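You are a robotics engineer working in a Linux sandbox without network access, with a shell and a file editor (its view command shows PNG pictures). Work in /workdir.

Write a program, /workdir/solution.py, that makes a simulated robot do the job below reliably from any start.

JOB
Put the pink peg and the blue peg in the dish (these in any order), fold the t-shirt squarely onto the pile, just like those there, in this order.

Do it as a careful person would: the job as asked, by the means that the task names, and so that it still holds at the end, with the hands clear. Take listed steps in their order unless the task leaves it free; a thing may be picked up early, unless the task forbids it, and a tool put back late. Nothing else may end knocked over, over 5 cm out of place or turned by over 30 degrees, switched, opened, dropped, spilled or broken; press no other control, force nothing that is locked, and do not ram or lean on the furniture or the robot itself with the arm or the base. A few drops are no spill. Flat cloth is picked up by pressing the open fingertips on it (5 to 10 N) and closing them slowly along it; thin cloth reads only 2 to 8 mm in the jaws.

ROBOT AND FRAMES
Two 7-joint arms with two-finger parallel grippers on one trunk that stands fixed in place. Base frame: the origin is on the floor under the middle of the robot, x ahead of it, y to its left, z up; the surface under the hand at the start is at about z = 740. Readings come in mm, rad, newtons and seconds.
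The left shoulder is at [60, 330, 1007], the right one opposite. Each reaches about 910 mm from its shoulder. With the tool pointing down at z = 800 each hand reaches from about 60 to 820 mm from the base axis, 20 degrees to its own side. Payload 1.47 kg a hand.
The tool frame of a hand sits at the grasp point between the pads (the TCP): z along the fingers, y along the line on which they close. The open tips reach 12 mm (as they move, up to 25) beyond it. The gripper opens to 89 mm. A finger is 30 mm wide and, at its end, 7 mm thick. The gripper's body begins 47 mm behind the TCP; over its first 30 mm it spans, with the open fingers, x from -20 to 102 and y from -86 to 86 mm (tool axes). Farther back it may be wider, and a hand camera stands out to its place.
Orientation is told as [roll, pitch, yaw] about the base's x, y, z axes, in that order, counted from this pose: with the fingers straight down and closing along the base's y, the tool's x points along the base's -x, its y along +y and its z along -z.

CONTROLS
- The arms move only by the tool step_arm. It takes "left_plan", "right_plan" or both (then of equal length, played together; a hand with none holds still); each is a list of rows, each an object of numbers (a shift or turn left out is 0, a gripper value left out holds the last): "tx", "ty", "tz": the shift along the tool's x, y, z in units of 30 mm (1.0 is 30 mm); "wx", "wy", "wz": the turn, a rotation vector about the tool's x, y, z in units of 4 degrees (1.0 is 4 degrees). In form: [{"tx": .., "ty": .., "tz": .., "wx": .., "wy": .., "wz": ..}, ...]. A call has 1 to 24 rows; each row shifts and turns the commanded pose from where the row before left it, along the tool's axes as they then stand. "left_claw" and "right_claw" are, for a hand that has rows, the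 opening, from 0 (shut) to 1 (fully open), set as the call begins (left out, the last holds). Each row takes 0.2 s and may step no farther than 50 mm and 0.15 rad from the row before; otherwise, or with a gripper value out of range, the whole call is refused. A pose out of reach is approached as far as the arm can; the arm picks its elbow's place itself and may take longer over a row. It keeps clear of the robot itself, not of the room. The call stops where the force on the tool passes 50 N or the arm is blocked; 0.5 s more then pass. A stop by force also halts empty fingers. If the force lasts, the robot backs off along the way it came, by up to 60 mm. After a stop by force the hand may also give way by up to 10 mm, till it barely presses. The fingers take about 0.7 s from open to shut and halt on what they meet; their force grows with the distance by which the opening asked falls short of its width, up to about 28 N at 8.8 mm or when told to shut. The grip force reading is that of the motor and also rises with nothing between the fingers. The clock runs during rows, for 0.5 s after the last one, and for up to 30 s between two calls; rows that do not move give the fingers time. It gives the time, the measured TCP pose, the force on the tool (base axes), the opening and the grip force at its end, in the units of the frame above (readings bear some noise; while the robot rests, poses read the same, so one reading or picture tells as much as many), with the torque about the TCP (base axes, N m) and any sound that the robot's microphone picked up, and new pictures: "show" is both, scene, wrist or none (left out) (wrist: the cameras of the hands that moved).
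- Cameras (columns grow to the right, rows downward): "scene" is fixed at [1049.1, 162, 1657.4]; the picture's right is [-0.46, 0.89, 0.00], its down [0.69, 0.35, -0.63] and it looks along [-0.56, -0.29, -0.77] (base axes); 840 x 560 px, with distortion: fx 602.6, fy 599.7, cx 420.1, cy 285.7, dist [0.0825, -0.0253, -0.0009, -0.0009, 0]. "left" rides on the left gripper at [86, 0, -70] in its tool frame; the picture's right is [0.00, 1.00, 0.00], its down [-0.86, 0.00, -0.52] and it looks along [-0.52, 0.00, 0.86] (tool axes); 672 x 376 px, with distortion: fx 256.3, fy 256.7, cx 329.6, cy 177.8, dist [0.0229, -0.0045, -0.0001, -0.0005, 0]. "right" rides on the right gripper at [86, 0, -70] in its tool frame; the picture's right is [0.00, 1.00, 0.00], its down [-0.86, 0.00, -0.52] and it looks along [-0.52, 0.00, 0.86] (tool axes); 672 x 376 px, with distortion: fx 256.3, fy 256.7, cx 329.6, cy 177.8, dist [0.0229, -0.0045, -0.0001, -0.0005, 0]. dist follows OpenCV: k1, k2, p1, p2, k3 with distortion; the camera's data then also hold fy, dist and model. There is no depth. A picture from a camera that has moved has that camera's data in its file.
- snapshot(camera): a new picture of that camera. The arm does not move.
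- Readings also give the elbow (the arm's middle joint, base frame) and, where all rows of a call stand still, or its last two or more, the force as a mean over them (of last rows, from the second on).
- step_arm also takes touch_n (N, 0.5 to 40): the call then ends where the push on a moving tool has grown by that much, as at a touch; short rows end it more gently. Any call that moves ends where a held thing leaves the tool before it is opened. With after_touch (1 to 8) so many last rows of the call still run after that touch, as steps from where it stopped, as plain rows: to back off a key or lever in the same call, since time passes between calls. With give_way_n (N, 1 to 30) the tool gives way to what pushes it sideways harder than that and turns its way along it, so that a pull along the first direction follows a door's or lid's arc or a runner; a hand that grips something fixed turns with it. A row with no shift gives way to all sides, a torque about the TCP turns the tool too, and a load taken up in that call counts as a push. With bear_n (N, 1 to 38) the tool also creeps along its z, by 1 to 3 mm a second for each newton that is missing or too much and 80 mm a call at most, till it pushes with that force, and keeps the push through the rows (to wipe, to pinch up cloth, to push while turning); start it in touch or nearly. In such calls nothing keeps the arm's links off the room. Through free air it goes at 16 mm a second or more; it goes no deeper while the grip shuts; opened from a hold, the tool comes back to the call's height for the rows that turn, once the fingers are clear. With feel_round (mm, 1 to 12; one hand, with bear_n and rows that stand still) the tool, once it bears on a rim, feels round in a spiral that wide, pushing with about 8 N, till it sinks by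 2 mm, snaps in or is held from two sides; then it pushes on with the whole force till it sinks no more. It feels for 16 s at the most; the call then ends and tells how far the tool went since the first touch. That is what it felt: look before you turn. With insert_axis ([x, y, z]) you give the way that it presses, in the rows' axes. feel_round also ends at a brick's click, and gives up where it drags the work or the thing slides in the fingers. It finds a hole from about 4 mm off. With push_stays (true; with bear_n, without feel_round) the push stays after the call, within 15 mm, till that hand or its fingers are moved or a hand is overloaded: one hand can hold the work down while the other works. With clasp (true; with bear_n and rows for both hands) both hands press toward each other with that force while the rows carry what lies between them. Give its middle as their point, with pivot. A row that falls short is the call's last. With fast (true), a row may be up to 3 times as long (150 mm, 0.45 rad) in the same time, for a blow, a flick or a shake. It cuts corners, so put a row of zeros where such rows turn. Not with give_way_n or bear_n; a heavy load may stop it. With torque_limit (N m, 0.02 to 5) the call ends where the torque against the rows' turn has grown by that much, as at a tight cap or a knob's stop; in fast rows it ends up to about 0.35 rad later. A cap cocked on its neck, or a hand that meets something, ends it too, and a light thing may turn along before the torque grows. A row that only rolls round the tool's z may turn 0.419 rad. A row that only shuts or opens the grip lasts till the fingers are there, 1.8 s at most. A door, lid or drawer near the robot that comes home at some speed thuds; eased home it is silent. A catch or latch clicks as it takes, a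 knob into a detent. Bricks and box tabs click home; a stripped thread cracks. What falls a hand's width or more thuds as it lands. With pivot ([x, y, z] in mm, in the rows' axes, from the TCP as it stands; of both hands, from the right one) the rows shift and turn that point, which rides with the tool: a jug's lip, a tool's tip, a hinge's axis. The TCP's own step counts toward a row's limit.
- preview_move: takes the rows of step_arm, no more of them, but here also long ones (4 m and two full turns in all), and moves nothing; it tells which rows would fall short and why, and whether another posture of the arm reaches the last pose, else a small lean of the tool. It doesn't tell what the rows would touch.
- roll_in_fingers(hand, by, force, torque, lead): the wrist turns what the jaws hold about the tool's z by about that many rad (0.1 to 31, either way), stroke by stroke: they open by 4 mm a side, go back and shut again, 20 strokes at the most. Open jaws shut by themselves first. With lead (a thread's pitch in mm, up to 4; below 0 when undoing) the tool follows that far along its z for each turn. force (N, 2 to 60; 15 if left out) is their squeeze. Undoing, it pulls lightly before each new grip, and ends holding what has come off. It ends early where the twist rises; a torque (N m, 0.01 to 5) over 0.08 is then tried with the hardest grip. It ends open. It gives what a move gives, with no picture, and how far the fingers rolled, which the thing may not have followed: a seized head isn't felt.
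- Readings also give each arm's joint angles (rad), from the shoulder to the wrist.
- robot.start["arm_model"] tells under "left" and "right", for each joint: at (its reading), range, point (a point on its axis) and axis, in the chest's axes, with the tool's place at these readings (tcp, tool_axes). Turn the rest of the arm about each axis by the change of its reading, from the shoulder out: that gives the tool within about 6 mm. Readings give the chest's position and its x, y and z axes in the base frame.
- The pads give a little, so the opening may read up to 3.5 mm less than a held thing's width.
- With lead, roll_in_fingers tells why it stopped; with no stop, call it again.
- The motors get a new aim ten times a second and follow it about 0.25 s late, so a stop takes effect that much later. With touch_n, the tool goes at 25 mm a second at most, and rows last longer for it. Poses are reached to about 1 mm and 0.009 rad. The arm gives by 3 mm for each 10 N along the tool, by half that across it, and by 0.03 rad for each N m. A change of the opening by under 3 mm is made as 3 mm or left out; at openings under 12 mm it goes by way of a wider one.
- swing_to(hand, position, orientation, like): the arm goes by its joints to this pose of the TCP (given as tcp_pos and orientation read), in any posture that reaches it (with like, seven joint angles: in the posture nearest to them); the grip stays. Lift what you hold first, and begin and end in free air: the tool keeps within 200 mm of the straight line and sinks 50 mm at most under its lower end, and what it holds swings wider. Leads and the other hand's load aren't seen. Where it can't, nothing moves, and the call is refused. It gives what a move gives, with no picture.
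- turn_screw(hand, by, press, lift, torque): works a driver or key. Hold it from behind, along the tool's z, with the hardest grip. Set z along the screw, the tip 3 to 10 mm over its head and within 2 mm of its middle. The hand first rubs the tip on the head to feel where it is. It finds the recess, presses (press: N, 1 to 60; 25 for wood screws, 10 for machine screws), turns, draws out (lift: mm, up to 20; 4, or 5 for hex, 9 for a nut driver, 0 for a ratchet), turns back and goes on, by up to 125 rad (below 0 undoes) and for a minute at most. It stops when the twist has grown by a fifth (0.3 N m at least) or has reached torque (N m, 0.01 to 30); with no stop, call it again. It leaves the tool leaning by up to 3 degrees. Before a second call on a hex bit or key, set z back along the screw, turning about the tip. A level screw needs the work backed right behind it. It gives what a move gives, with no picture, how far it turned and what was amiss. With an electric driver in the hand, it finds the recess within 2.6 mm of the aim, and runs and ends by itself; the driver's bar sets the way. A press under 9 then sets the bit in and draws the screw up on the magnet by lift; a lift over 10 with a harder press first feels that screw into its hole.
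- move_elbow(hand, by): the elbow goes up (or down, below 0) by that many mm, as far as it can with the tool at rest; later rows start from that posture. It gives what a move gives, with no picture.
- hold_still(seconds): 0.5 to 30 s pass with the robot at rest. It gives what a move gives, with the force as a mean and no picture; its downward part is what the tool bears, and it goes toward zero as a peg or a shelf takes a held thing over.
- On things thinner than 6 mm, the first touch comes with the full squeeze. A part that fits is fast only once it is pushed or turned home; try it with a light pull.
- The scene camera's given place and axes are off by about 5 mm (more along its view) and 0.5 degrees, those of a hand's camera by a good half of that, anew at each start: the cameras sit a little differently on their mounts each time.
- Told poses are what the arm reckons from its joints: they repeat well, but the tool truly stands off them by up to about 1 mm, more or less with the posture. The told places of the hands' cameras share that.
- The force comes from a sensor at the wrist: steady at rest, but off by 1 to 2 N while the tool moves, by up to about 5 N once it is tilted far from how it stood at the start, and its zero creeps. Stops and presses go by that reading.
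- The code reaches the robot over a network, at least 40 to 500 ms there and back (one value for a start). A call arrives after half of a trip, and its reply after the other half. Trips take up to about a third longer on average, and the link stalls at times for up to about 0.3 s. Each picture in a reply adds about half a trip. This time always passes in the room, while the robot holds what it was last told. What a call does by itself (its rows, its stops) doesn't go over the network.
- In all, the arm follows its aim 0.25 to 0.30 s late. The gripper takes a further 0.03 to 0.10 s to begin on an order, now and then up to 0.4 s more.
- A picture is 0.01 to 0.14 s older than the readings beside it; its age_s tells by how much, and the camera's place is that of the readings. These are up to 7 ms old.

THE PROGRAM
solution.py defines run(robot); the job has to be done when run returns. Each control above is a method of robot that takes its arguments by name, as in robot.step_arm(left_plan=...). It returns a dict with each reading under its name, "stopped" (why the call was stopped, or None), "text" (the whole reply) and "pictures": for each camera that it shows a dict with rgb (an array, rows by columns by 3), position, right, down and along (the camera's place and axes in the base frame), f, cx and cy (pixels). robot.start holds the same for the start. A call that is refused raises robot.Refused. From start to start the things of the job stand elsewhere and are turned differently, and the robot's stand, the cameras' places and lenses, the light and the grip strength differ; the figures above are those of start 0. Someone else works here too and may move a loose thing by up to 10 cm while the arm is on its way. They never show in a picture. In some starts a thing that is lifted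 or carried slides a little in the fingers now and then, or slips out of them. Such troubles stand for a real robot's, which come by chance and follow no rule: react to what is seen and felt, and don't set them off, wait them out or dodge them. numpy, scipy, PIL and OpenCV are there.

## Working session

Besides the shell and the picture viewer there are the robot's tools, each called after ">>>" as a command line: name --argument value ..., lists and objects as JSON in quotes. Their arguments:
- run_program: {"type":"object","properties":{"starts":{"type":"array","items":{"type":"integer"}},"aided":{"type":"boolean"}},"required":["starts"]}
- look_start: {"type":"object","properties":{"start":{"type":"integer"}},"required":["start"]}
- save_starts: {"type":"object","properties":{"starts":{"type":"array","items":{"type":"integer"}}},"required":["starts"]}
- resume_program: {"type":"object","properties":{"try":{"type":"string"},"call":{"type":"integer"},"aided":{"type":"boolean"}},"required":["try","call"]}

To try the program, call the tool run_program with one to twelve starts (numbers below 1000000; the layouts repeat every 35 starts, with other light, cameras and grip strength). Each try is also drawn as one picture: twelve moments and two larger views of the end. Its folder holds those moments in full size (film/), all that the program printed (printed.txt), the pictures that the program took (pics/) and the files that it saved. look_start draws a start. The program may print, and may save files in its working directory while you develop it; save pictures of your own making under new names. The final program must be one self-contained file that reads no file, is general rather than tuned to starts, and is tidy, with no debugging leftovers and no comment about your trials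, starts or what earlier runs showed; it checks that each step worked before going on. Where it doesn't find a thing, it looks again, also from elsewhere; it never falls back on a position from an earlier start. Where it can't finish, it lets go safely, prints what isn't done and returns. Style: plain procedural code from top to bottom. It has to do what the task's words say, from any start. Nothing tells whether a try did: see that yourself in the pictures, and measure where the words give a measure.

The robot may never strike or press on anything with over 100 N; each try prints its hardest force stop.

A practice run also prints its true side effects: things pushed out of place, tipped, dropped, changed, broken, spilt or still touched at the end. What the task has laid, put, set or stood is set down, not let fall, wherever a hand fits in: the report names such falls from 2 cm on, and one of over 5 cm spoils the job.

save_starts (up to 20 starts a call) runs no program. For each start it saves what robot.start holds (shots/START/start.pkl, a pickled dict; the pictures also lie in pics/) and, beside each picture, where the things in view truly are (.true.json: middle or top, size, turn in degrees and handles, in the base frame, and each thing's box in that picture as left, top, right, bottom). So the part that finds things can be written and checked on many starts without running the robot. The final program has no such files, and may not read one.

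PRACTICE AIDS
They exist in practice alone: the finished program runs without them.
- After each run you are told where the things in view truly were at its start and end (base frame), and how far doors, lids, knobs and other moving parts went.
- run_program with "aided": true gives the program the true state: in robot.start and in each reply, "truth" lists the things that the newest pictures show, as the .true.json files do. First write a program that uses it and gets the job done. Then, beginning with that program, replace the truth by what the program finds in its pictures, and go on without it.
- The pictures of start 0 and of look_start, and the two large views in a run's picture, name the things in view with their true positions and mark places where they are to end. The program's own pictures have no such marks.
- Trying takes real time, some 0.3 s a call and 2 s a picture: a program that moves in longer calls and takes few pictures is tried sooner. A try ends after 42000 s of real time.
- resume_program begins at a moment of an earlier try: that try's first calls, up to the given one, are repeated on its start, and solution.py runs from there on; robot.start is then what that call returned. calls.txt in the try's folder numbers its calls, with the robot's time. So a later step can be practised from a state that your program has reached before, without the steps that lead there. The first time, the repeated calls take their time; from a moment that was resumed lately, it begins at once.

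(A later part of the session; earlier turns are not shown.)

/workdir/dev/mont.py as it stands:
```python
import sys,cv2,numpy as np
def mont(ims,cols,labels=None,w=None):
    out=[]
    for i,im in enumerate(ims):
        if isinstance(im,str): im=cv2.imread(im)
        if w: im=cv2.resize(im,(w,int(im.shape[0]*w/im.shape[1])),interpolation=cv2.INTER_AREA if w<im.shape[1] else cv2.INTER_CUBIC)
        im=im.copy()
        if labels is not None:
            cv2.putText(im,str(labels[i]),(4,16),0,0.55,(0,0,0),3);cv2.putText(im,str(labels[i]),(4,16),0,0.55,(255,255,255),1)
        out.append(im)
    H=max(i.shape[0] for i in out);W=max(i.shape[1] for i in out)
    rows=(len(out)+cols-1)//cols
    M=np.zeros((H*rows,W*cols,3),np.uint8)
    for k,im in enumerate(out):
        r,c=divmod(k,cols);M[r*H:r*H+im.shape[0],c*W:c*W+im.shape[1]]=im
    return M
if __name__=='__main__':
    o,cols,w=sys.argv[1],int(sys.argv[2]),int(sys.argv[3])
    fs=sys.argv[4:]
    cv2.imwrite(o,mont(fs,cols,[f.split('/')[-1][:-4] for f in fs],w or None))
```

>>> run_program --starts '[5,12,21,7,15,13,20,30,4,18,32,0]' --aided true

```text
start 5: the program ran to its end; ended at 155 s after 83 calls; force stops 0; side effects: none; picture: runs/008_start5/film.png
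truly, at the start (base frame, mm): pink peg middle [375.0, 213.0, 754.0], turned 64.0 degrees; line dish top [553.0, 301.0, 744.0], turned -69.0 degrees; blue peg middle [312.0, 243.0, 754.0], turned 64.0 degrees; red t-shirt middle [731.0, -473.0, 772.0], its own corners (two of the hem, then the upper outer ends) [[652.0, -478.0, 741.0], [724.0, -469.0, 741.0], [781.0, -571.0, 741.0], [675.0, -396.0, 741.0]], the middle of its top edge [815.0, -495.0, 745.0], 20% lying open; wooden mat middle [344.0, 228.0, 743.0], turned 64.0 degrees; dish middle [553.0, 301.0, 760.0], turned -69.0 degrees; folded yellow t-shirt middle [403.0, -331.0, 771.0], turned -87.0 degrees; folded blue t-shirt middle [415.0, -326.0, 750.0], turned -89.0 degrees
truly, at the end (base frame, mm): pink peg middle [543.0, 297.0, 752.0], turned -69.0 degrees; line dish top [557.0, 303.0, 744.0], turned -69.0 degrees; blue peg middle [573.0, 308.0, 752.0], turned -69.0 degrees; red t-shirt middle [288.0, 84.0, 752.0], its own corners (two of the hem, then the upper outer ends) [[383.0, 172.0, 761.0], [375.0, -62.0, 752.0], [276.0, -157.0, 746.0], [289.0, 267.0, 752.0]], the middle of its top edge [180.0, 73.0, 742.0], 48% lying open
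[ WARN:0@589.122] global loadsave.cpp:1063 imwrite_ Unsupported depth image for selected encoder is fallbacked to CV_8U.
not flat

start 12: the program ran to its end; ended at 142 s after 82 calls; force stops 0; side effects: none; picture: runs/008_start12/film.png
truly, at the start (base frame, mm): pink peg middle [416.0, 350.0, 754.0], turned 31.0 degrees; line dish top [609.0, 297.0, 744.0], turned -103.0 degrees; blue peg middle [380.0, 410.0, 754.0], turned 31.0 degrees; red t-shirt middle [761.0, -373.0, 772.0], its own corners (two of the hem, then the upper outer ends) [[682.0, -371.0, 741.0], [754.0, -368.0, 741.0], [802.0, -475.0, 741.0], [712.0, -292.0, 741.0]], the middle of its top edge [843.0, -402.0, 745.0], 20% lying open; folded yellow t-shirt middle [431.0, -332.0, 771.0], turned -98.0 degrees; wooden mat middle [398.0, 380.0, 743.0], turned 31.0 degrees; folded blue t-shirt middle [441.0, -336.0, 750.0], turned -101.0 degrees; dish middle [609.0, 297.0, 760.0], turned -103.0 degrees
truly, at the end (base frame, mm): pink peg middle [595.0, 301.0, 752.0], turned 77.0 degrees; line dish top [610.0, 297.0, 744.0], turned -103.0 degrees; blue peg middle [624.0, 294.0, 752.0], turned 77.0 degrees; red t-shirt middle [304.0, 42.0, 747.0], its own corners (two of the hem, then the upper outer ends) [[507.0, 50.0, 744.0], [334.0, -134.0, 761.0], [285.0, -176.0, 741.0], [284.0, 258.0, 747.0]], the middle of its top edge [211.0, 48.0, 695.0], 58% lying open; wooden mat middle [398.0, 380.0, 743.0], turned 31.0 degrees
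[ WARN:0@464.365] global loadsave.cpp:1063 imwrite_ Unsupported depth image for selected encoder is fallbacked to CV_8U.
not flat

start 21: the program ran to its end; ended at 257 s after 147 calls; force stops 0; side effects: none; picture: runs/008_start21/film.png
truly, at the start (base frame, mm): pink peg middle [329.0, 339.0, 754.0], turned -96.0 degrees; line dish top [551.0, 272.0, 744.0], turned -68.0 degrees; blue peg middle [398.0, 331.0, 754.0], turned -96.0 degrees; red t-shirt middle [685.0, -410.0, 772.0], its own corners (two of the hem, then the upper outer ends) [[606.0, -407.0, 741.0], [679.0, -405.0, 741.0], [725.0, -513.0, 741.0], [638.0, -328.0, 741.0]], the middle of its top edge [766.0, -440.0, 745.0], 20% lying open; folded yellow t-shirt middle [453.0, -343.0, 771.0], turned -96.0 degrees; dish middle [551.0, 272.0, 760.0], turned -68.0 degrees; folded blue t-shirt middle [463.0, -346.0, 750.0], turned -99.0 degrees; wooden mat middle [363.0, 335.0, 743.0], turned -96.0 degrees
truly, at the end (base frame, mm): pink peg middle [576.0, 151.0, 752.0], turned 72.0 degrees; line dish top [580.0, 148.0, 744.0], turned -88.0 degrees; blue peg middle [612.0, 152.0, 752.0], turned 92.0 degrees; red t-shirt middle [331.0, 25.0, 749.0], its own corners (two of the hem, then the upper outer ends) [[463.0, -31.0, 743.0], [298.0, -30.0, 777.0], [273.0, 70.0, 751.0], [290.0, -5.0, 749.0]], the middle of its top edge [214.0, 36.0, 696.0], 36% lying open; wooden mat middle [363.0, 335.0, 743.0], turned -96.0 degrees; folded yellow t-shirt middle [453.0, -343.0, 771.0], turned -96.0 degrees
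[ WARN:0@556.611] global loadsave.cpp:1063 imwrite_ Unsupported depth image for selected encoder is fallbacked to CV_8U.

start 7: the program ran to its end; ended at 158 s after 87 calls; force stops 0; side effects: none; picture: runs/008_start7/film.png
truly, at the start (base frame, mm): pink peg middle [349.0, 325.0, 754.0], turned -32.0 degrees; line dish top [574.0, 369.0, 744.0], turned -87.0 degrees; blue peg middle [386.0, 384.0, 754.0], turned -32.0 degrees; red t-shirt middle [748.0, -443.0, 772.0], its own corners (two of the hem, then the upper outer ends) [[670.0, -431.0, 741.0], [742.0, -438.0, 741.0], [776.0, -550.0, 741.0], [710.0, -357.0, 741.0]], the middle of its top edge [825.0, -483.0, 745.0], 21% lying open; folded yellow t-shirt middle [449.0, -283.0, 771.0], turned -101.0 degrees; folded blue t-shirt middle [458.0, -285.0, 750.0], turned -104.0 degrees; wooden mat middle [367.0, 355.0, 743.0], turned -32.0 degrees
truly, at the end (base frame, mm): pink peg middle [556.0, 371.0, 752.0], turned 93.0 degrees; line dish top [573.0, 369.0, 744.0], turned -87.0 degrees; blue peg middle [585.0, 372.0, 752.0], turned 93.0 degrees; red t-shirt middle [409.0, 72.0, 746.0], its own corners (two of the hem, then the upper outer ends) [[627.0, 216.0, 742.0], [599.0, -95.0, 742.0], [281.0, -148.0, 741.0], [410.0, 257.0, 756.0]], the middle of its top edge [326.0, 26.0, 749.0], 78% lying open; folded yellow t-shirt middle [449.0, -283.0, 771.0], turned -101.0 degrees
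[ WARN:0@539.206] global loadsave.cpp:1063 imwrite_ Unsupported depth image for selected encoder is fallbacked to CV_8U.
not flat

start 15: the program ran to its end; ended at 298 s after 157 calls; force stops 3, the hardest at 54 N; side effects: none; picture: runs/008_start15/film.png
truly, at the start (base frame, mm): pink peg middle [383.0, 315.0, 754.0], turned 3.0 degrees; line dish top [565.0, 262.0, 744.0], turned -111.0 degrees; blue peg middle [380.0, 385.0, 754.0], turned 3.0 degrees; red t-shirt middle [755.0, -431.0, 772.0], its own corners (two of the hem, then the upper outer ends) [[676.0, -436.0, 741.0], [748.0, -428.0, 741.0], [804.0, -530.0, 741.0], [701.0, -354.0, 741.0]], the middle of its top edge [839.0, -454.0, 745.0], 20% lying open; dish middle [565.0, 262.0, 760.0], turned -111.0 degrees; wooden mat middle [382.0, 350.0, 743.0], turned 3.0 degrees; folded yellow t-shirt middle [454.0, -320.0, 771.0], turned -59.0 degrees; folded blue t-shirt middle [459.0, -315.0, 750.0], turned -62.0 degrees
truly, at the end (base frame, mm): pink peg middle [549.0, 270.0, 752.0], turned 69.0 degrees; line dish top [564.0, 263.0, 744.0], turned -111.0 degrees; blue peg middle [576.0, 259.0, 752.0], turned 69.0 degrees; red t-shirt middle [524.0, -150.0, 763.0], its own corners (two of the hem, then the upper outer ends) [[408.0, -272.0, 802.0], [589.0, -247.0, 745.0], [410.0, -190.0, 741.0], [511.0, -120.0, 775.0]], the middle of its top edge [521.0, -7.0, 742.0], 38% lying open; wooden mat middle [382.0, 350.0, 743.0], turned 3.0 degrees; folded yellow t-shirt middle [443.0, -319.0, 771.0], turned -56.0 degrees
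[ WARN:0@535.165] global loadsave.cpp:1063 imwrite_ Unsupported depth image for selected encoder is fallbacked to CV_8U.

start 13: the program ran to its end; ended at 244 s after 147 calls; force stops 0; side effects: none; picture: runs/008_start13/film.png
truly, at the start (base frame, mm): pink peg middle [338.0, 220.0, 754.0], turned -9.0 degrees; line dish top [540.0, 284.0, 744.0], turned -118.0 degrees; blue peg middle [349.0, 290.0, 754.0], turned -9.0 degrees; red t-shirt middle [748.0, -454.0, 772.0], its own corners (two of the hem, then the upper outer ends) [[671.0, -434.0, 741.0], [742.0, -449.0, 741.0], [764.0, -563.0, 741.0], [719.0, -364.0, 741.0]], the middle of its top edge [821.0, -501.0, 745.0], 20% lying open; folded yellow t-shirt middle [417.0, -334.0, 771.0], turned -112.0 degrees; folded blue t-shirt middle [426.0, -330.0, 750.0], turned -114.0 degrees; wooden mat middle [343.0, 255.0, 743.0], turned -9.0 degrees; dish middle [540.0, 284.0, 760.0], turned -118.0 degrees
truly, at the end (base frame, mm): pink peg middle [529.0, 289.0, 752.0], turned 62.0 degrees; line dish top [542.0, 282.0, 744.0], turned -119.0 degrees; blue peg middle [555.0, 275.0, 752.0], turned 62.0 degrees; red t-shirt middle [504.0, -400.0, 778.0], its own corners (two of the hem, then the upper outer ends) [[462.0, -365.0, 797.0], [412.0, -370.0, 791.0], [581.0, -431.0, 773.0], [556.0, -327.0, 741.0]], the middle of its top edge [580.0, -384.0, 742.0], 32% lying open; folded yellow t-shirt middle [416.0, -335.0, 771.0], turned -110.0 degrees
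[ WARN:0@454.856] global loadsave.cpp:1063 imwrite_ Unsupported depth image for selected encoder is fallbacked to CV_8U.

start 20: the program ran to its end; ended at 225 s after 132 calls; force stops 0; side effects: none; picture: runs/008_start20/film.png
truly, at the start (base frame, mm): pink peg middle [398.0, 335.0, 754.0], turned 83.0 degrees; line dish top [579.0, 305.0, 744.0], turned -94.0 degrees; blue peg middle [329.0, 344.0, 754.0], turned 83.0 degrees; red t-shirt middle [735.0, -440.0, 772.0], its own corners (two of the hem, then the upper outer ends) [[661.0, -469.0, 741.0], [728.0, -439.0, 741.0], [813.0, -518.0, 741.0], [659.0, -384.0, 741.0]], the middle of its top edge [822.0, -435.0, 745.0], 21% lying open; dish middle [579.0, 305.0, 760.0], turned -94.0 degrees; wooden mat middle [364.0, 340.0, 743.0], turned 83.0 degrees; folded yellow t-shirt middle [430.0, -371.0, 771.0], turned -117.0 degrees; folded blue t-shirt middle [439.0, -368.0, 750.0], turned -120.0 degrees
truly, at the end (base frame, mm): pink peg middle [564.0, 253.0, 752.0], turned 88.0 degrees; line dish top [580.0, 273.0, 744.0], turned -92.0 degrees; blue peg middle [594.0, 252.0, 752.0], turned 88.0 degrees; red t-shirt middle [416.0, -368.0, 788.0], its own corners (two of the hem, then the upper outer ends) [[524.0, -308.0, 742.0], [443.0, -471.0, 786.0], [477.0, -392.0, 788.0], [538.0, -323.0, 780.0]], the middle of its top edge [510.0, -449.0, 784.0], 37% lying open; wooden mat middle [364.0, 340.0, 743.0], turned 83.0 degrees; folded yellow t-shirt middle [430.0, -371.0, 771.0], turned -117.0 degrees
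[ WARN:0@438.393] global loadsave.cpp:1063 imwrite_ Unsupported depth image for selected encoder is fallbacked to CV_8U.

start 30: the program ran to its end; ended at 151 s after 82 calls; force stops 0; side effects: none; picture: runs/008_start30/film.png
truly, at the start (base frame, mm): pink peg middle [327.0, 242.0, 754.0], turned -61.0 degrees; line dish top [561.0, 275.0, 744.0], turned -113.0 degrees; blue peg middle [388.0, 276.0, 754.0], turned -61.0 degrees; red t-shirt middle [698.0, -401.0, 772.0], its own corners (two of the hem, then the upper outer ends) [[627.0, -436.0, 741.0], [691.0, -401.0, 741.0], [782.0, -473.0, 741.0], [618.0, -351.0, 741.0]], the middle of its top edge [784.0, -390.0, 745.0], 21% lying open; folded yellow t-shirt middle [433.0, -355.0, 771.0], turned -116.0 degrees; folded blue t-shirt middle [442.0, -351.0, 750.0], turned -119.0 degrees; wooden mat middle [357.0, 259.0, 743.0], turned -61.0 degrees; dish middle [561.0, 275.0, 760.0], turned -113.0 degrees
truly, at the end (base frame, mm): pink peg middle [547.0, 282.0, 752.0], turned 67.0 degrees; line dish top [561.0, 275.0, 744.0], turned -113.0 degrees; blue peg middle [573.0, 271.0, 752.0], turned 66.0 degrees; red t-shirt middle [309.0, 32.0, 744.0], its own corners (two of the hem, then the upper outer ends) [[531.0, 83.0, 745.0], [364.0, -158.0, 743.0], [304.0, -164.0, 760.0], [274.0, 223.0, 756.0]], the middle of its top edge [208.0, 29.0, 679.0], 60% lying open
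[ WARN:0@591.328] global loadsave.cpp:1063 imwrite_ Unsupported depth image for selected encoder is fallbacked to CV_8U.
not flat

start 4: the program crashed; ended at 258 s after 178 calls; force stops 4, the hardest at 50 N; side effects: none; picture: runs/008_start4/film.png
truly, at the start (base frame, mm): pink peg middle [306.0, 341.0, 754.0], turned -177.0 degrees; line dish top [520.0, 401.0, 744.0], turned -79.0 degrees; blue peg middle [310.0, 271.0, 754.0], turned -177.0 degrees; red t-shirt middle [705.0, -361.0, 772.0], its own corners (two of the hem, then the upper outer ends) [[627.0, -376.0, 741.0], [698.0, -358.0, 741.0], [767.0, -452.0, 741.0], [640.0, -292.0, 741.0]], the middle of its top edge [791.0, -372.0, 745.0], 20% lying open; folded yellow t-shirt middle [374.0, -331.0, 771.0], turned -112.0 degrees; folded blue t-shirt middle [383.0, -327.0, 750.0], turned -114.0 degrees; wooden mat middle [308.0, 306.0, 743.0], turned -177.0 degrees
truly, at the end (base frame, mm): pink peg middle [300.0, 337.0, 754.0], turned -169.0 degrees; line dish top [520.0, 401.0, 744.0], turned -79.0 degrees; blue peg middle [297.0, 297.0, 754.0], turned -167.0 degrees; red t-shirt middle [464.0, 44.0, 749.0], its own corners (two of the hem, then the upper outer ends) [[698.0, 115.0, 746.0], [646.0, 7.0, 751.0], [370.0, 25.0, 752.0], [392.0, -13.0, 762.0]], the middle of its top edge [269.0, 68.0, 742.0], 50% lying open; wooden mat middle [304.0, 324.0, 743.0], turned -171.0 degrees
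[ WARN:0@677.484] global loadsave.cpp:1063 imwrite_ Unsupported depth image for selected encoder is fallbacked to CV_8U.
Traceback (most recent call last):
  File "solution.py", line 598, in run
    shirt=see_shirt(picture('right' if yc<60 else 'left')); o=shirt['outline']
                                                              ~~~~~^^^^^^^^^^^
TypeError: 'NoneType' object is not subscriptable

start 18: the program ran to its end; ended at 238 s after 133 calls; force stops 0; side effects: none; picture: runs/008_start18/film.png
truly, at the start (base frame, mm): pink peg middle [382.0, 270.0, 754.0], turned 8.0 degrees; line dish top [566.0, 234.0, 744.0], turned -117.0 degrees; blue peg middle [372.0, 339.0, 754.0], turned 8.0 degrees; red t-shirt middle [725.0, -401.0, 772.0], its own corners (two of the hem, then the upper outer ends) [[646.0, -408.0, 741.0], [718.0, -398.0, 741.0], [777.0, -499.0, 741.0], [668.0, -326.0, 741.0]], the middle of its top edge [809.0, -422.0, 745.0], 20% lying open; folded yellow t-shirt middle [402.0, -398.0, 771.0], turned -76.0 degrees; folded blue t-shirt middle [412.0, -386.0, 750.0], turned -79.0 degrees; wooden mat middle [377.0, 304.0, 743.0], turned 8.0 degrees; dish middle [566.0, 234.0, 760.0], turned -117.0 degrees
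truly, at the end (base frame, mm): pink peg middle [546.0, 246.0, 752.0], turned 63.0 degrees; line dish top [563.0, 236.0, 744.0], turned -117.0 degrees; blue peg middle [572.0, 232.0, 752.0], turned 64.0 degrees; red t-shirt middle [374.0, -404.0, 795.0], its own corners (two of the hem, then the upper outer ends) [[437.0, -273.0, 781.0], [469.0, -397.0, 786.0], [397.0, -429.0, 808.0], [397.0, -410.0, 794.0]], the middle of its top edge [485.0, -406.0, 783.0], 28% lying open; folded yellow t-shirt middle [402.0, -398.0, 771.0], turned -76.0 degrees; wooden mat middle [377.0, 304.0, 743.0], turned 8.0 degrees
[ WARN:0@534.532] global loadsave.cpp:1063 imwrite_ Unsupported depth image for selected encoder is fallbacked to CV_8U.

start 32: the program ran to its end; ended at 123 s after 68 calls; force stops 0; side effects: none; picture: runs/008_start32/film.png
truly, at the start (base frame, mm): pink peg middle [347.0, 149.0, 754.0], turned -83.0 degrees; line dish top [561.0, 186.0, 744.0], turned -79.0 degrees; blue peg middle [416.0, 158.0, 754.0], turned -83.0 degrees; red t-shirt middle [755.0, -572.0, 772.0], its own corners (two of the hem, then the upper outer ends) [[676.0, -569.0, 741.0], [749.0, -567.0, 741.0], [795.0, -675.0, 741.0], [708.0, -490.0, 741.0]], the middle of its top edge [836.0, -602.0, 745.0], 21% lying open; wooden mat middle [381.0, 154.0, 743.0], turned -83.0 degrees; folded yellow t-shirt middle [435.0, -405.0, 771.0], turned -92.0 degrees; folded blue t-shirt middle [445.0, -404.0, 750.0], turned -95.0 degrees; dish middle [561.0, 186.0, 760.0], turned -79.0 degrees
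truly, at the end (base frame, mm): pink peg middle [545.0, 181.0, 752.0], turned -79.0 degrees; line dish top [560.0, 186.0, 744.0], turned -79.0 degrees; blue peg middle [574.0, 187.0, 752.0], turned -81.0 degrees; red t-shirt middle [349.0, -42.0, 752.0], its own corners (two of the hem, then the upper outer ends) [[564.0, 51.0, 742.0], [470.0, -212.0, 742.0], [244.0, -201.0, 754.0], [346.0, 85.0, 762.0]], the middle of its top edge [291.0, -58.0, 776.0], 54% lying open
[ WARN:0@561.654] global loadsave.cpp:1063 imwrite_ Unsupported depth image for selected encoder is fallbacked to CV_8U.
not flat

start 0: the program ran to its end; ended at 119 s after 68 calls; force stops 0; side effects: none; picture: runs/008_start0/film.png
truly, at the start (base frame, mm): pink peg middle [292.0, 283.0, 754.0], turned -133.0 degrees; line dish top [521.0, 309.0, 744.0], turned -58.0 degrees; blue peg middle [343.0, 235.0, 754.0], turned -133.0 degrees; red t-shirt middle [714.0, -459.0, 772.0], its own corners (two of the hem, then the upper outer ends) [[643.0, -495.0, 741.0], [706.0, -459.0, 741.0], [799.0, -530.0, 741.0], [633.0, -411.0, 741.0]], the middle of its top edge [800.0, -446.0, 745.0], 21% lying open; dish middle [521.0, 309.0, 760.0], turned -58.0 degrees; wooden mat middle [318.0, 259.0, 743.0], turned -133.0 degrees; folded yellow t-shirt middle [353.0, -369.0, 771.0], turned -82.0 degrees; folded blue t-shirt middle [364.0, -359.0, 750.0], turned -85.0 degrees
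truly, at the end (base frame, mm): pink peg middle [506.0, 298.0, 752.0], turned 121.0 degrees; line dish top [520.0, 308.0, 744.0], turned -58.0 degrees; blue peg middle [532.0, 315.0, 752.0], turned 122.0 degrees; red t-shirt middle [393.0, 15.0, 751.0], its own corners (two of the hem, then the upper outer ends) [[611.0, 16.0, 742.0], [522.0, -39.0, 758.0], [296.0, -137.0, 749.0], [365.0, 174.0, 743.0]], the middle of its top edge [327.0, 69.0, 765.0], 53% lying open
[ WARN:0@498.900] global loadsave.cpp:1063 imwrite_ Unsupported depth image for selected encoder is fallbacked to CV_8U.
not flat
```

```bash
cd /workdir; cat > dev/sheet.py <<'EOF'
import sys,glob,os;sys.path.insert(0,'/workdir/dev')
from mont import *
# sheet.py out run w cols tags starts...
out,run,w,cols,tags=sys.argv[1],sys.argv[2],int(sys.argv[3]),int(sys.argv[4]),sys.argv[5].split(',')
starts=sys.argv[6:] or sorted([d.split('start')[-1] for d in glob.glob(f'/workdir/runs/{run}_start*')],key=int)
ims=[];lab=[]
for s in starts:
    for t in tags:
        f=sorted(glob.glob(f'/workdir/runs/{run}_start{s}/x_{t}*.png'))
        ims.append(cv2.imread(f[0]) if f else np.zeros((320,330,3),'u1'));lab.append(f'{s} {t}')
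cv2.imwrite(f'/workdir/viz/{out}.jpg',mont(ims,cols,lab,w))
EOF
python dev/sheet.py a 008 300 6 1,2,3 5 12 21 7 15 13 20 30 4 18 32 0
```

```text
(no output)
```

View /workdir/viz/a.jpg

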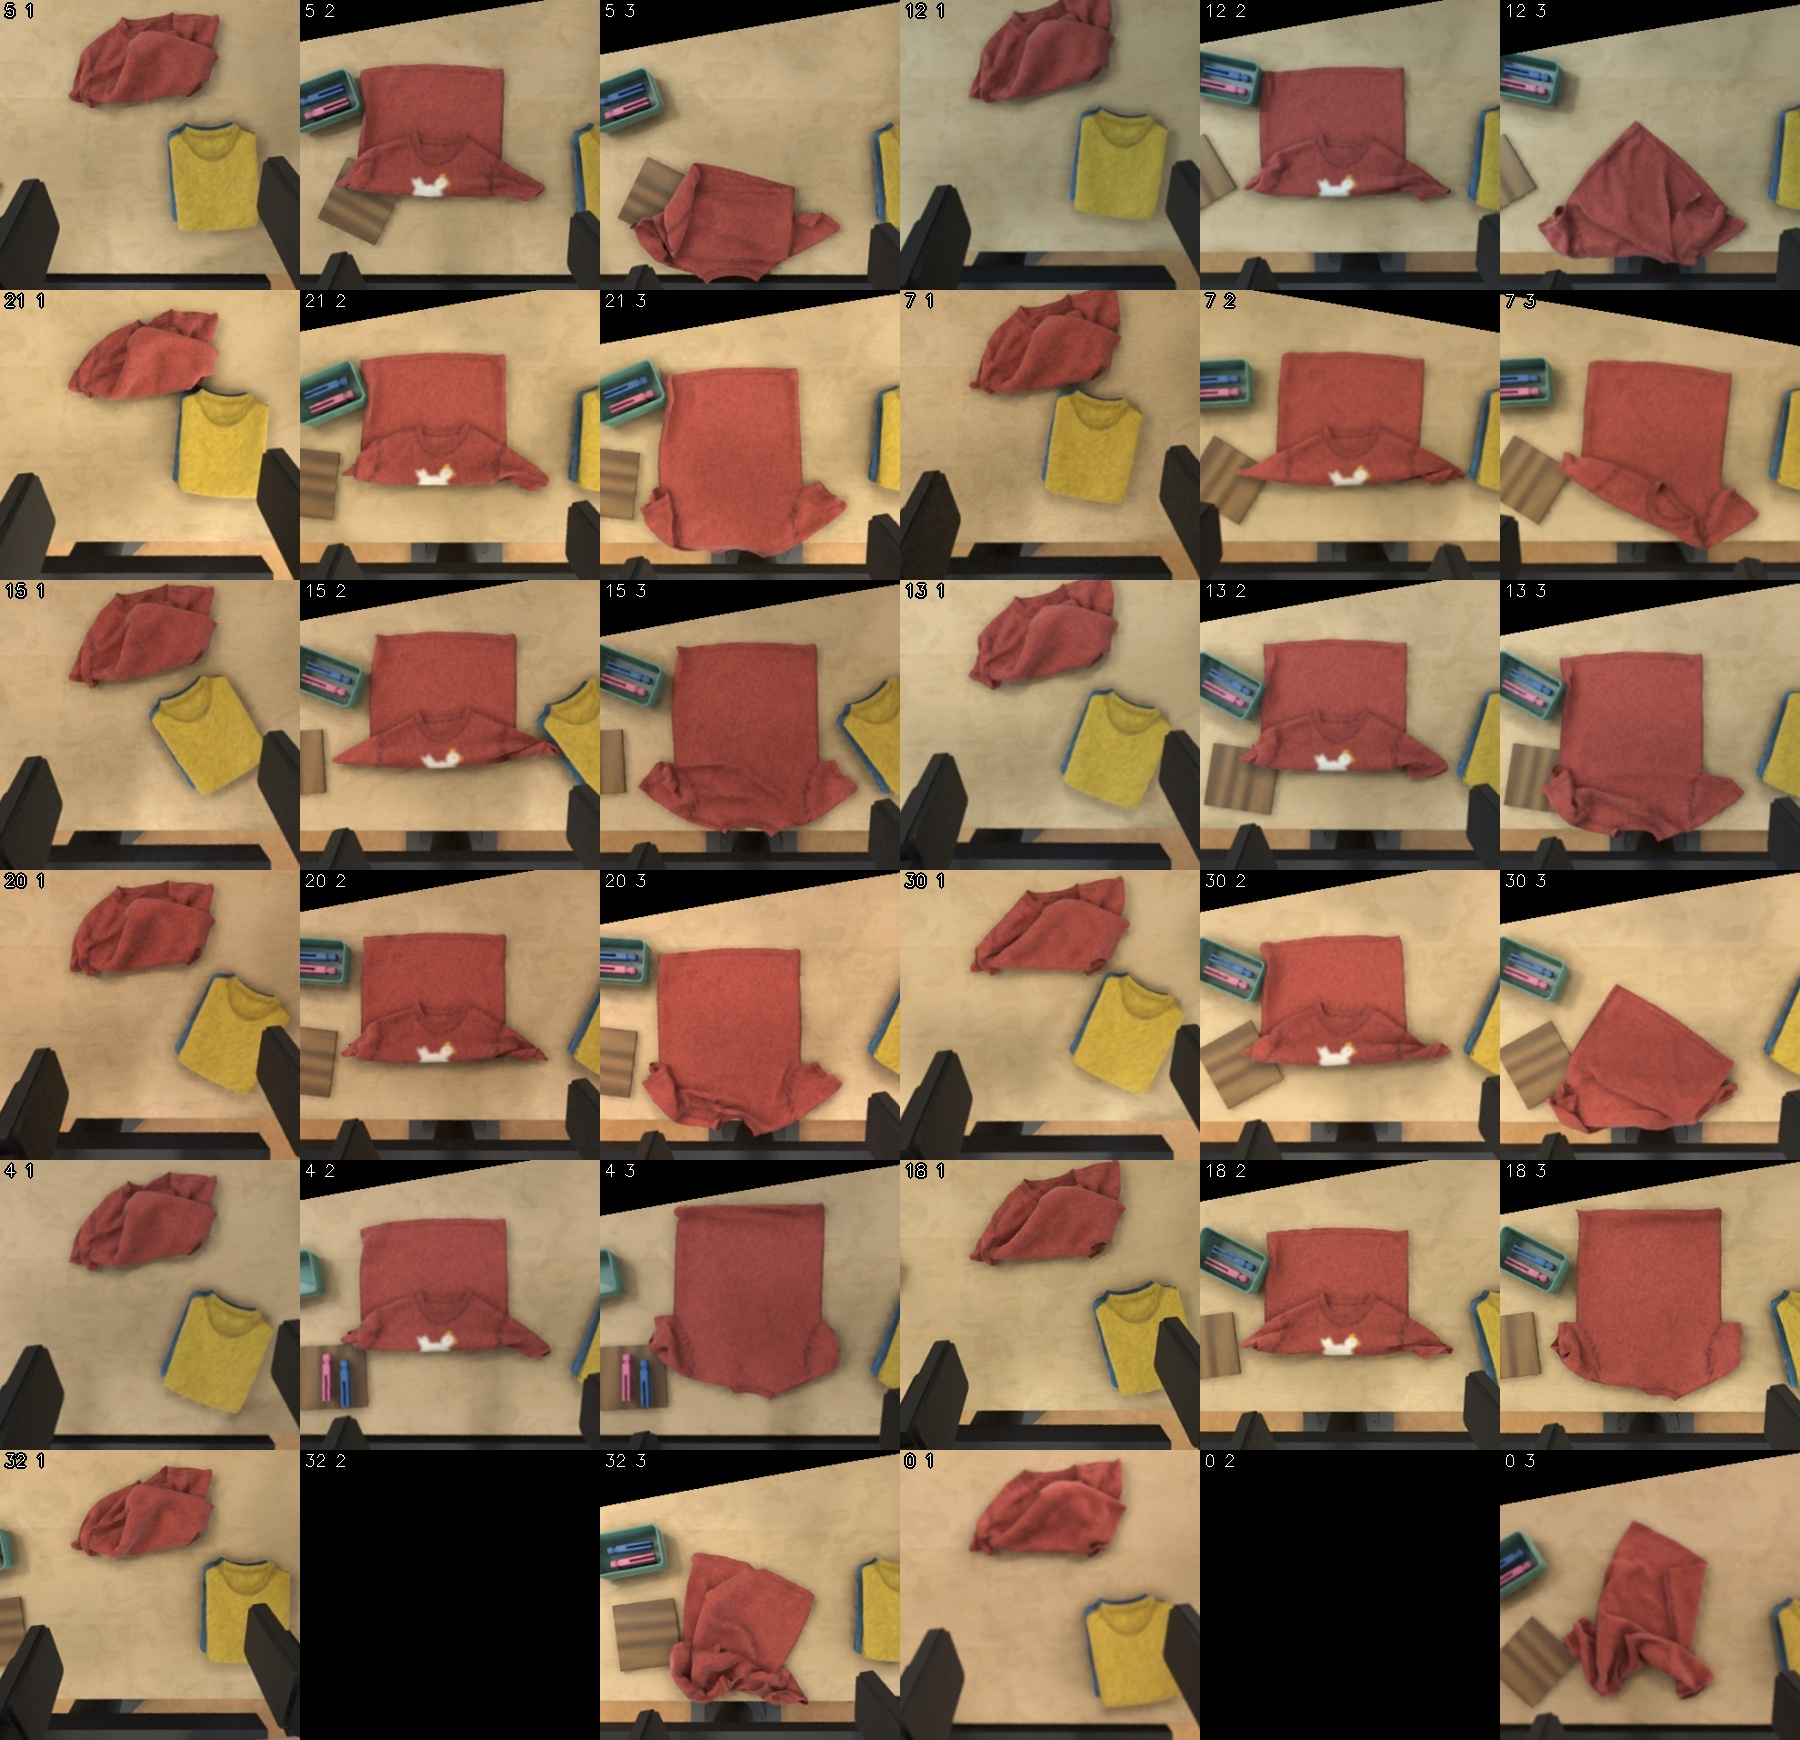

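```bash
cd /workdir; python dev/sheet.py a 008 300 6 3,4a,4r,4l,5,6 21 15 13 20 4 18; sed -n 1,22p runs/008_start4/log.txt | cut -c1-170; grep -h "HALF" runs/008*/log.txt | tr '\n' ' '; grep "SHORT" runs/008*/log.txt | cut -c1-220 | head -20
```

```text
#1 step t=3.0 real=7 l [363, 393, 1220, 4, 28, 1] F[1.5, 1.1, -0.6] w89.0 r [370, -400, 1180, -15, 19, -5] F[0.2, -0.1, -0.1] w89.0  
#2 snap t=3.0 real=1  PIC
#3 snap t=3.0 real=1  PIC
#4 step t=4.8 real=2 l [363, 392, 1220, 4, 28, 2] F[1.5, 1.0, -0.6] w41.9  
#5 step t=7.3 real=5 l [308, 342, 884, 3, 0, 0] F[-0.9, 0.4, 0.2] w41.9  
#6 snap t=7.3 real=1  PIC
PEG pink [307.9, 341.6] 2.7 102.6 19.8 [306.0, 341.0, 754.0] -177.0
#7 step t=8.8 real=3 l [308, 342, 794, 3, 0, 0] F[-0.2, 0.5, 0.4] w41.9  
#8 step t=10.1 real=3 l [308, 341, 786, 3, 0, 0] F[0.2, 0.5, 1.4] w41.9 stopped in row 3 (left hand): the force on the tool changed by as much as was asked; the commanded
#9 step t=11.3 real=3 l [308, 342, 895, 3, 0, 0] F[-0.3, 0.5, 0.0] w41.9  
#10 step t=13.6 real=4 l [403, 394, 1220, 4, 28, 2] F[1.6, 0.9, -0.6] w88.3 r [370, -400, 1180, -15, 19, -5] F[0.0, -0.1, -0.1] w89.0  
#11 snap t=13.6 real=1  PIC
#12 snap t=13.6 real=1  PIC
#13 step t=15.2 real=2 l [403, 394, 1220, 4, 28, 2] F[1.5, 1.0, -0.5] w41.9  
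#14 step t=17.9 real=4 l [309, 311, 884, 0, 0, 0] F[-0.2, -0.1, 0.2] w41.9  
#15 snap t=17.9 real=1  PIC
PEG pink [311.0, 311.0] 0.0 104.0 20.0 [310.0, 311.0, 754.0] -180.0
#16 step t=19.3 real=2 l [311, 311, 793, 0, -1, 0] F[-0.2, 0.4, 0.0] w41.9  
#17 step t=21.0 real=3 l [311, 311, 778, 0, 0, 0] F[-0.4, 0.1, 1.4] w41.9 stopped in row 5 (left hand): the force on the tool changed by as much as was asked; the command
#18 step t=22.2 real=2 l [310, 311, 887, 0, 0, 0] F[-0.2, 0.5, 0.0] w41.9  
#19 step t=24.6 real=4 l [405, 394, 1220, 3, 28, 2] F[1.5, 1.2, -1.1] w88.3 r [370, -400, 1180, -15, 19, -5] F[0.3, -0.2, -0.1] w89.0  
#20 snap t=24.6 real=1  PIC
HALF 222 HALF 222 HALF 243 HALF 229 HALF 221 HALF 222 HALF 222 HALF 222 HALF 229 HALF 249 runs/008_start13/log.txt:   SHORT right [336.0, -2.1, 1210.0, 10.0, 27.6, 4.9] [596.6, 45.5, 845.3, 2.3, 0.1, 0.0] [3.06, -1.381, -1.59, 1.216, -1.389, 1.618, 1.098]
runs/008_start13/log.txt:   SHORT left [595.2, 92.8, 772.2, 1.9, 0.0, -0.0] [595.2, 158.6, 808.6, 3.9, -0.9, -3.0] [0.501, 0.513, -0.234, 1.838, 0.236, 0.815, 0.202]
runs/008_start13/log.txt:   SHORT left [596.2, 132.2, 882.2, 3.9, -0.8, -3.4] [595.3, 158.2, 808.3, 3.9, -0.8, -3.4] [0.497, 0.513, -0.23, 1.841, 0.241, 0.81, 0.199]
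runs/008_start13/log.txt:   SHORT left [613.9, 141.0, 853.7, 97.8, 0.0, 0.0] [614.9, 136.4, 871.8, 97.6, 0.1, -0.2] [0.752, 0.538, -0.508, 1.663, 0.302, 1.016, 1.848]
runs/008_start13/log.txt:   SHORT right [631.4, 12.2, 853.7, -82.2, 0.0, 0.0] [628.8, 13.7, 870.1, -76.9, 0.3, -0.8] [3.06, -1.37, -1.548, 1.107, -1.412, 1.689, 2.377]
runs/008_start15/log.txt:   SHORT left [370.0, 400.0, 1180.0, 15.0, 19.3, 5.2] [353.4, 2.6, 905.7, 3.1, 2.0, 0.7] [1.15, -0.033, -0.293, 2.267, -0.058, 0.894, 0.946]
runs/008_start15/log.txt:   SHORT left [626.7, 139.0, 853.7, 119.5, 0.0, 0.0] [397.9, 24.8, 899.4, 22.6, 1.6, 0.4] [0.723, 0.024, 0.021, 2.224, -0.033, 0.88, 1.161]
runs/008_start15/log.txt:   SHORT right [690.8, 25.9, 853.7, -60.5, 0.0, 0.0] [337.1, -14.2, 1209.1, 9.7, 27.5, 4.5] [2.147, -0.602, -0.67, 1.833, -0.841, 1.649, 1.246]
runs/008_start15/log.txt:   SHORT left [626.7, 139.0, 785.7, 119.5, 0.0, 0.0] [407.8, 29.4, 894.8, 26.9, 1.7, 0.5] [0.712, 0.045, 0.01, 2.211, -0.035, 0.869, 1.215]
runs/008_start15/log.txt:   SHORT right [690.8, 25.9, 785.7, -60.5, 0.0, 0.0] [348.3, -13.1, 1195.1, 7.2, 26.9, 4.4] [2.133, -0.602, -0.703, 1.859, -0.836, 1.604, 1.274]
runs/008_start15/log.txt:   SHORT right [690.8, 25.9, 757.7, -60.5, 0.0, 0.0] [648.3, 21.0, 811.9, -52.0, 3.4, 0.6] [3.056, -1.463, -1.592, 1.122, -1.508, 1.559, 1.943]
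runs/008_start15/log.txt:   SHORT left [636.8, 115.0, 853.7, 119.5, 0.0, 0.0] [635.8, 115.5, 869.5, 119.5, 0.1, -0.2] [0.042, 0.614, 0.407, 1.522, -0.262, 1.058, 2.597]
runs/008_start15/log.txt:   SHORT right [696.9, 8.9, 854.5, -60.5, 2.5, -4.4] [693.4, 3.5, 869.3, -59.9, 2.6, -4.7] [0.585, 1.218, -0.316, 0.433, 0.202, 1.506, 1.506]
runs/008_start18/log.txt:   SHORT left [390.0, -34.5, 772.2, 0.1, 0.0, -0.0] [389.3, 27.9, 832.7, 0.6, 0.2, 0.0] [-0.25, 0.239, 1.0, 2.302, -0.307, 0.73, 0.981]
runs/008_start18/log.txt:   SHORT right [663.2, 17.3, 772.2, 0.3, 0.0, 0.0] [662.0, 39.5, 795.1, 0.7, 2.6, 2.0] [0.794, 1.056, -0.466, 1.016, 0.461, 1.103, 0.344]
runs/008_start18/log.txt:   SHORT left [389.3, 1.9, 906.8, 0.6, 0.2, 0.0] [389.4, 20.2, 833.8, 0.6, 0.2, 0.0] [-0.222, 0.258, 0.99, 2.279, -0.326, 0.742, 1.005]
runs/008_start18/log.txt:   SHORT right [662.2, 13.6, 869.3, 0.7, 2.6, 2.0] [661.3, 19.7, 798.3, 0.7, 2.7, 2.1] [0.796, 1.0, -0.471, 1.115, 0.461, 1.066, 0.304]
runs/008_start20/log.txt:   SHORT right [574.2, 206.0, 787.5, 2.2, 15.0, 0.6] [575.1, 212.4, 801.8, 2.4, 15.5, 1.8] [1.094, 1.114, -0.473, 0.951, 0.283, 0.939, 0.723]
runs/008_start21/log.txt:   SHORT left [583.1, 86.7, 772.2, 3.8, 0.0, -0.0] [585.8, 83.5, 784.1, 3.8, 0.1, 0.6] [-0.51, 1.358, 1.449, 1.66, -1.374, 1.442, 1.192]
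runs/008_start21/log.txt:   SHORT left [588.1, 54.6, 862.5, 3.7, 0.3, 0.6] [585.1, 60.9, 845.7, 3.7, -0.2, -0.2] [-0.454, 1.283, 1.524, 1.587, -1.279, 1.518, 1.183]
```

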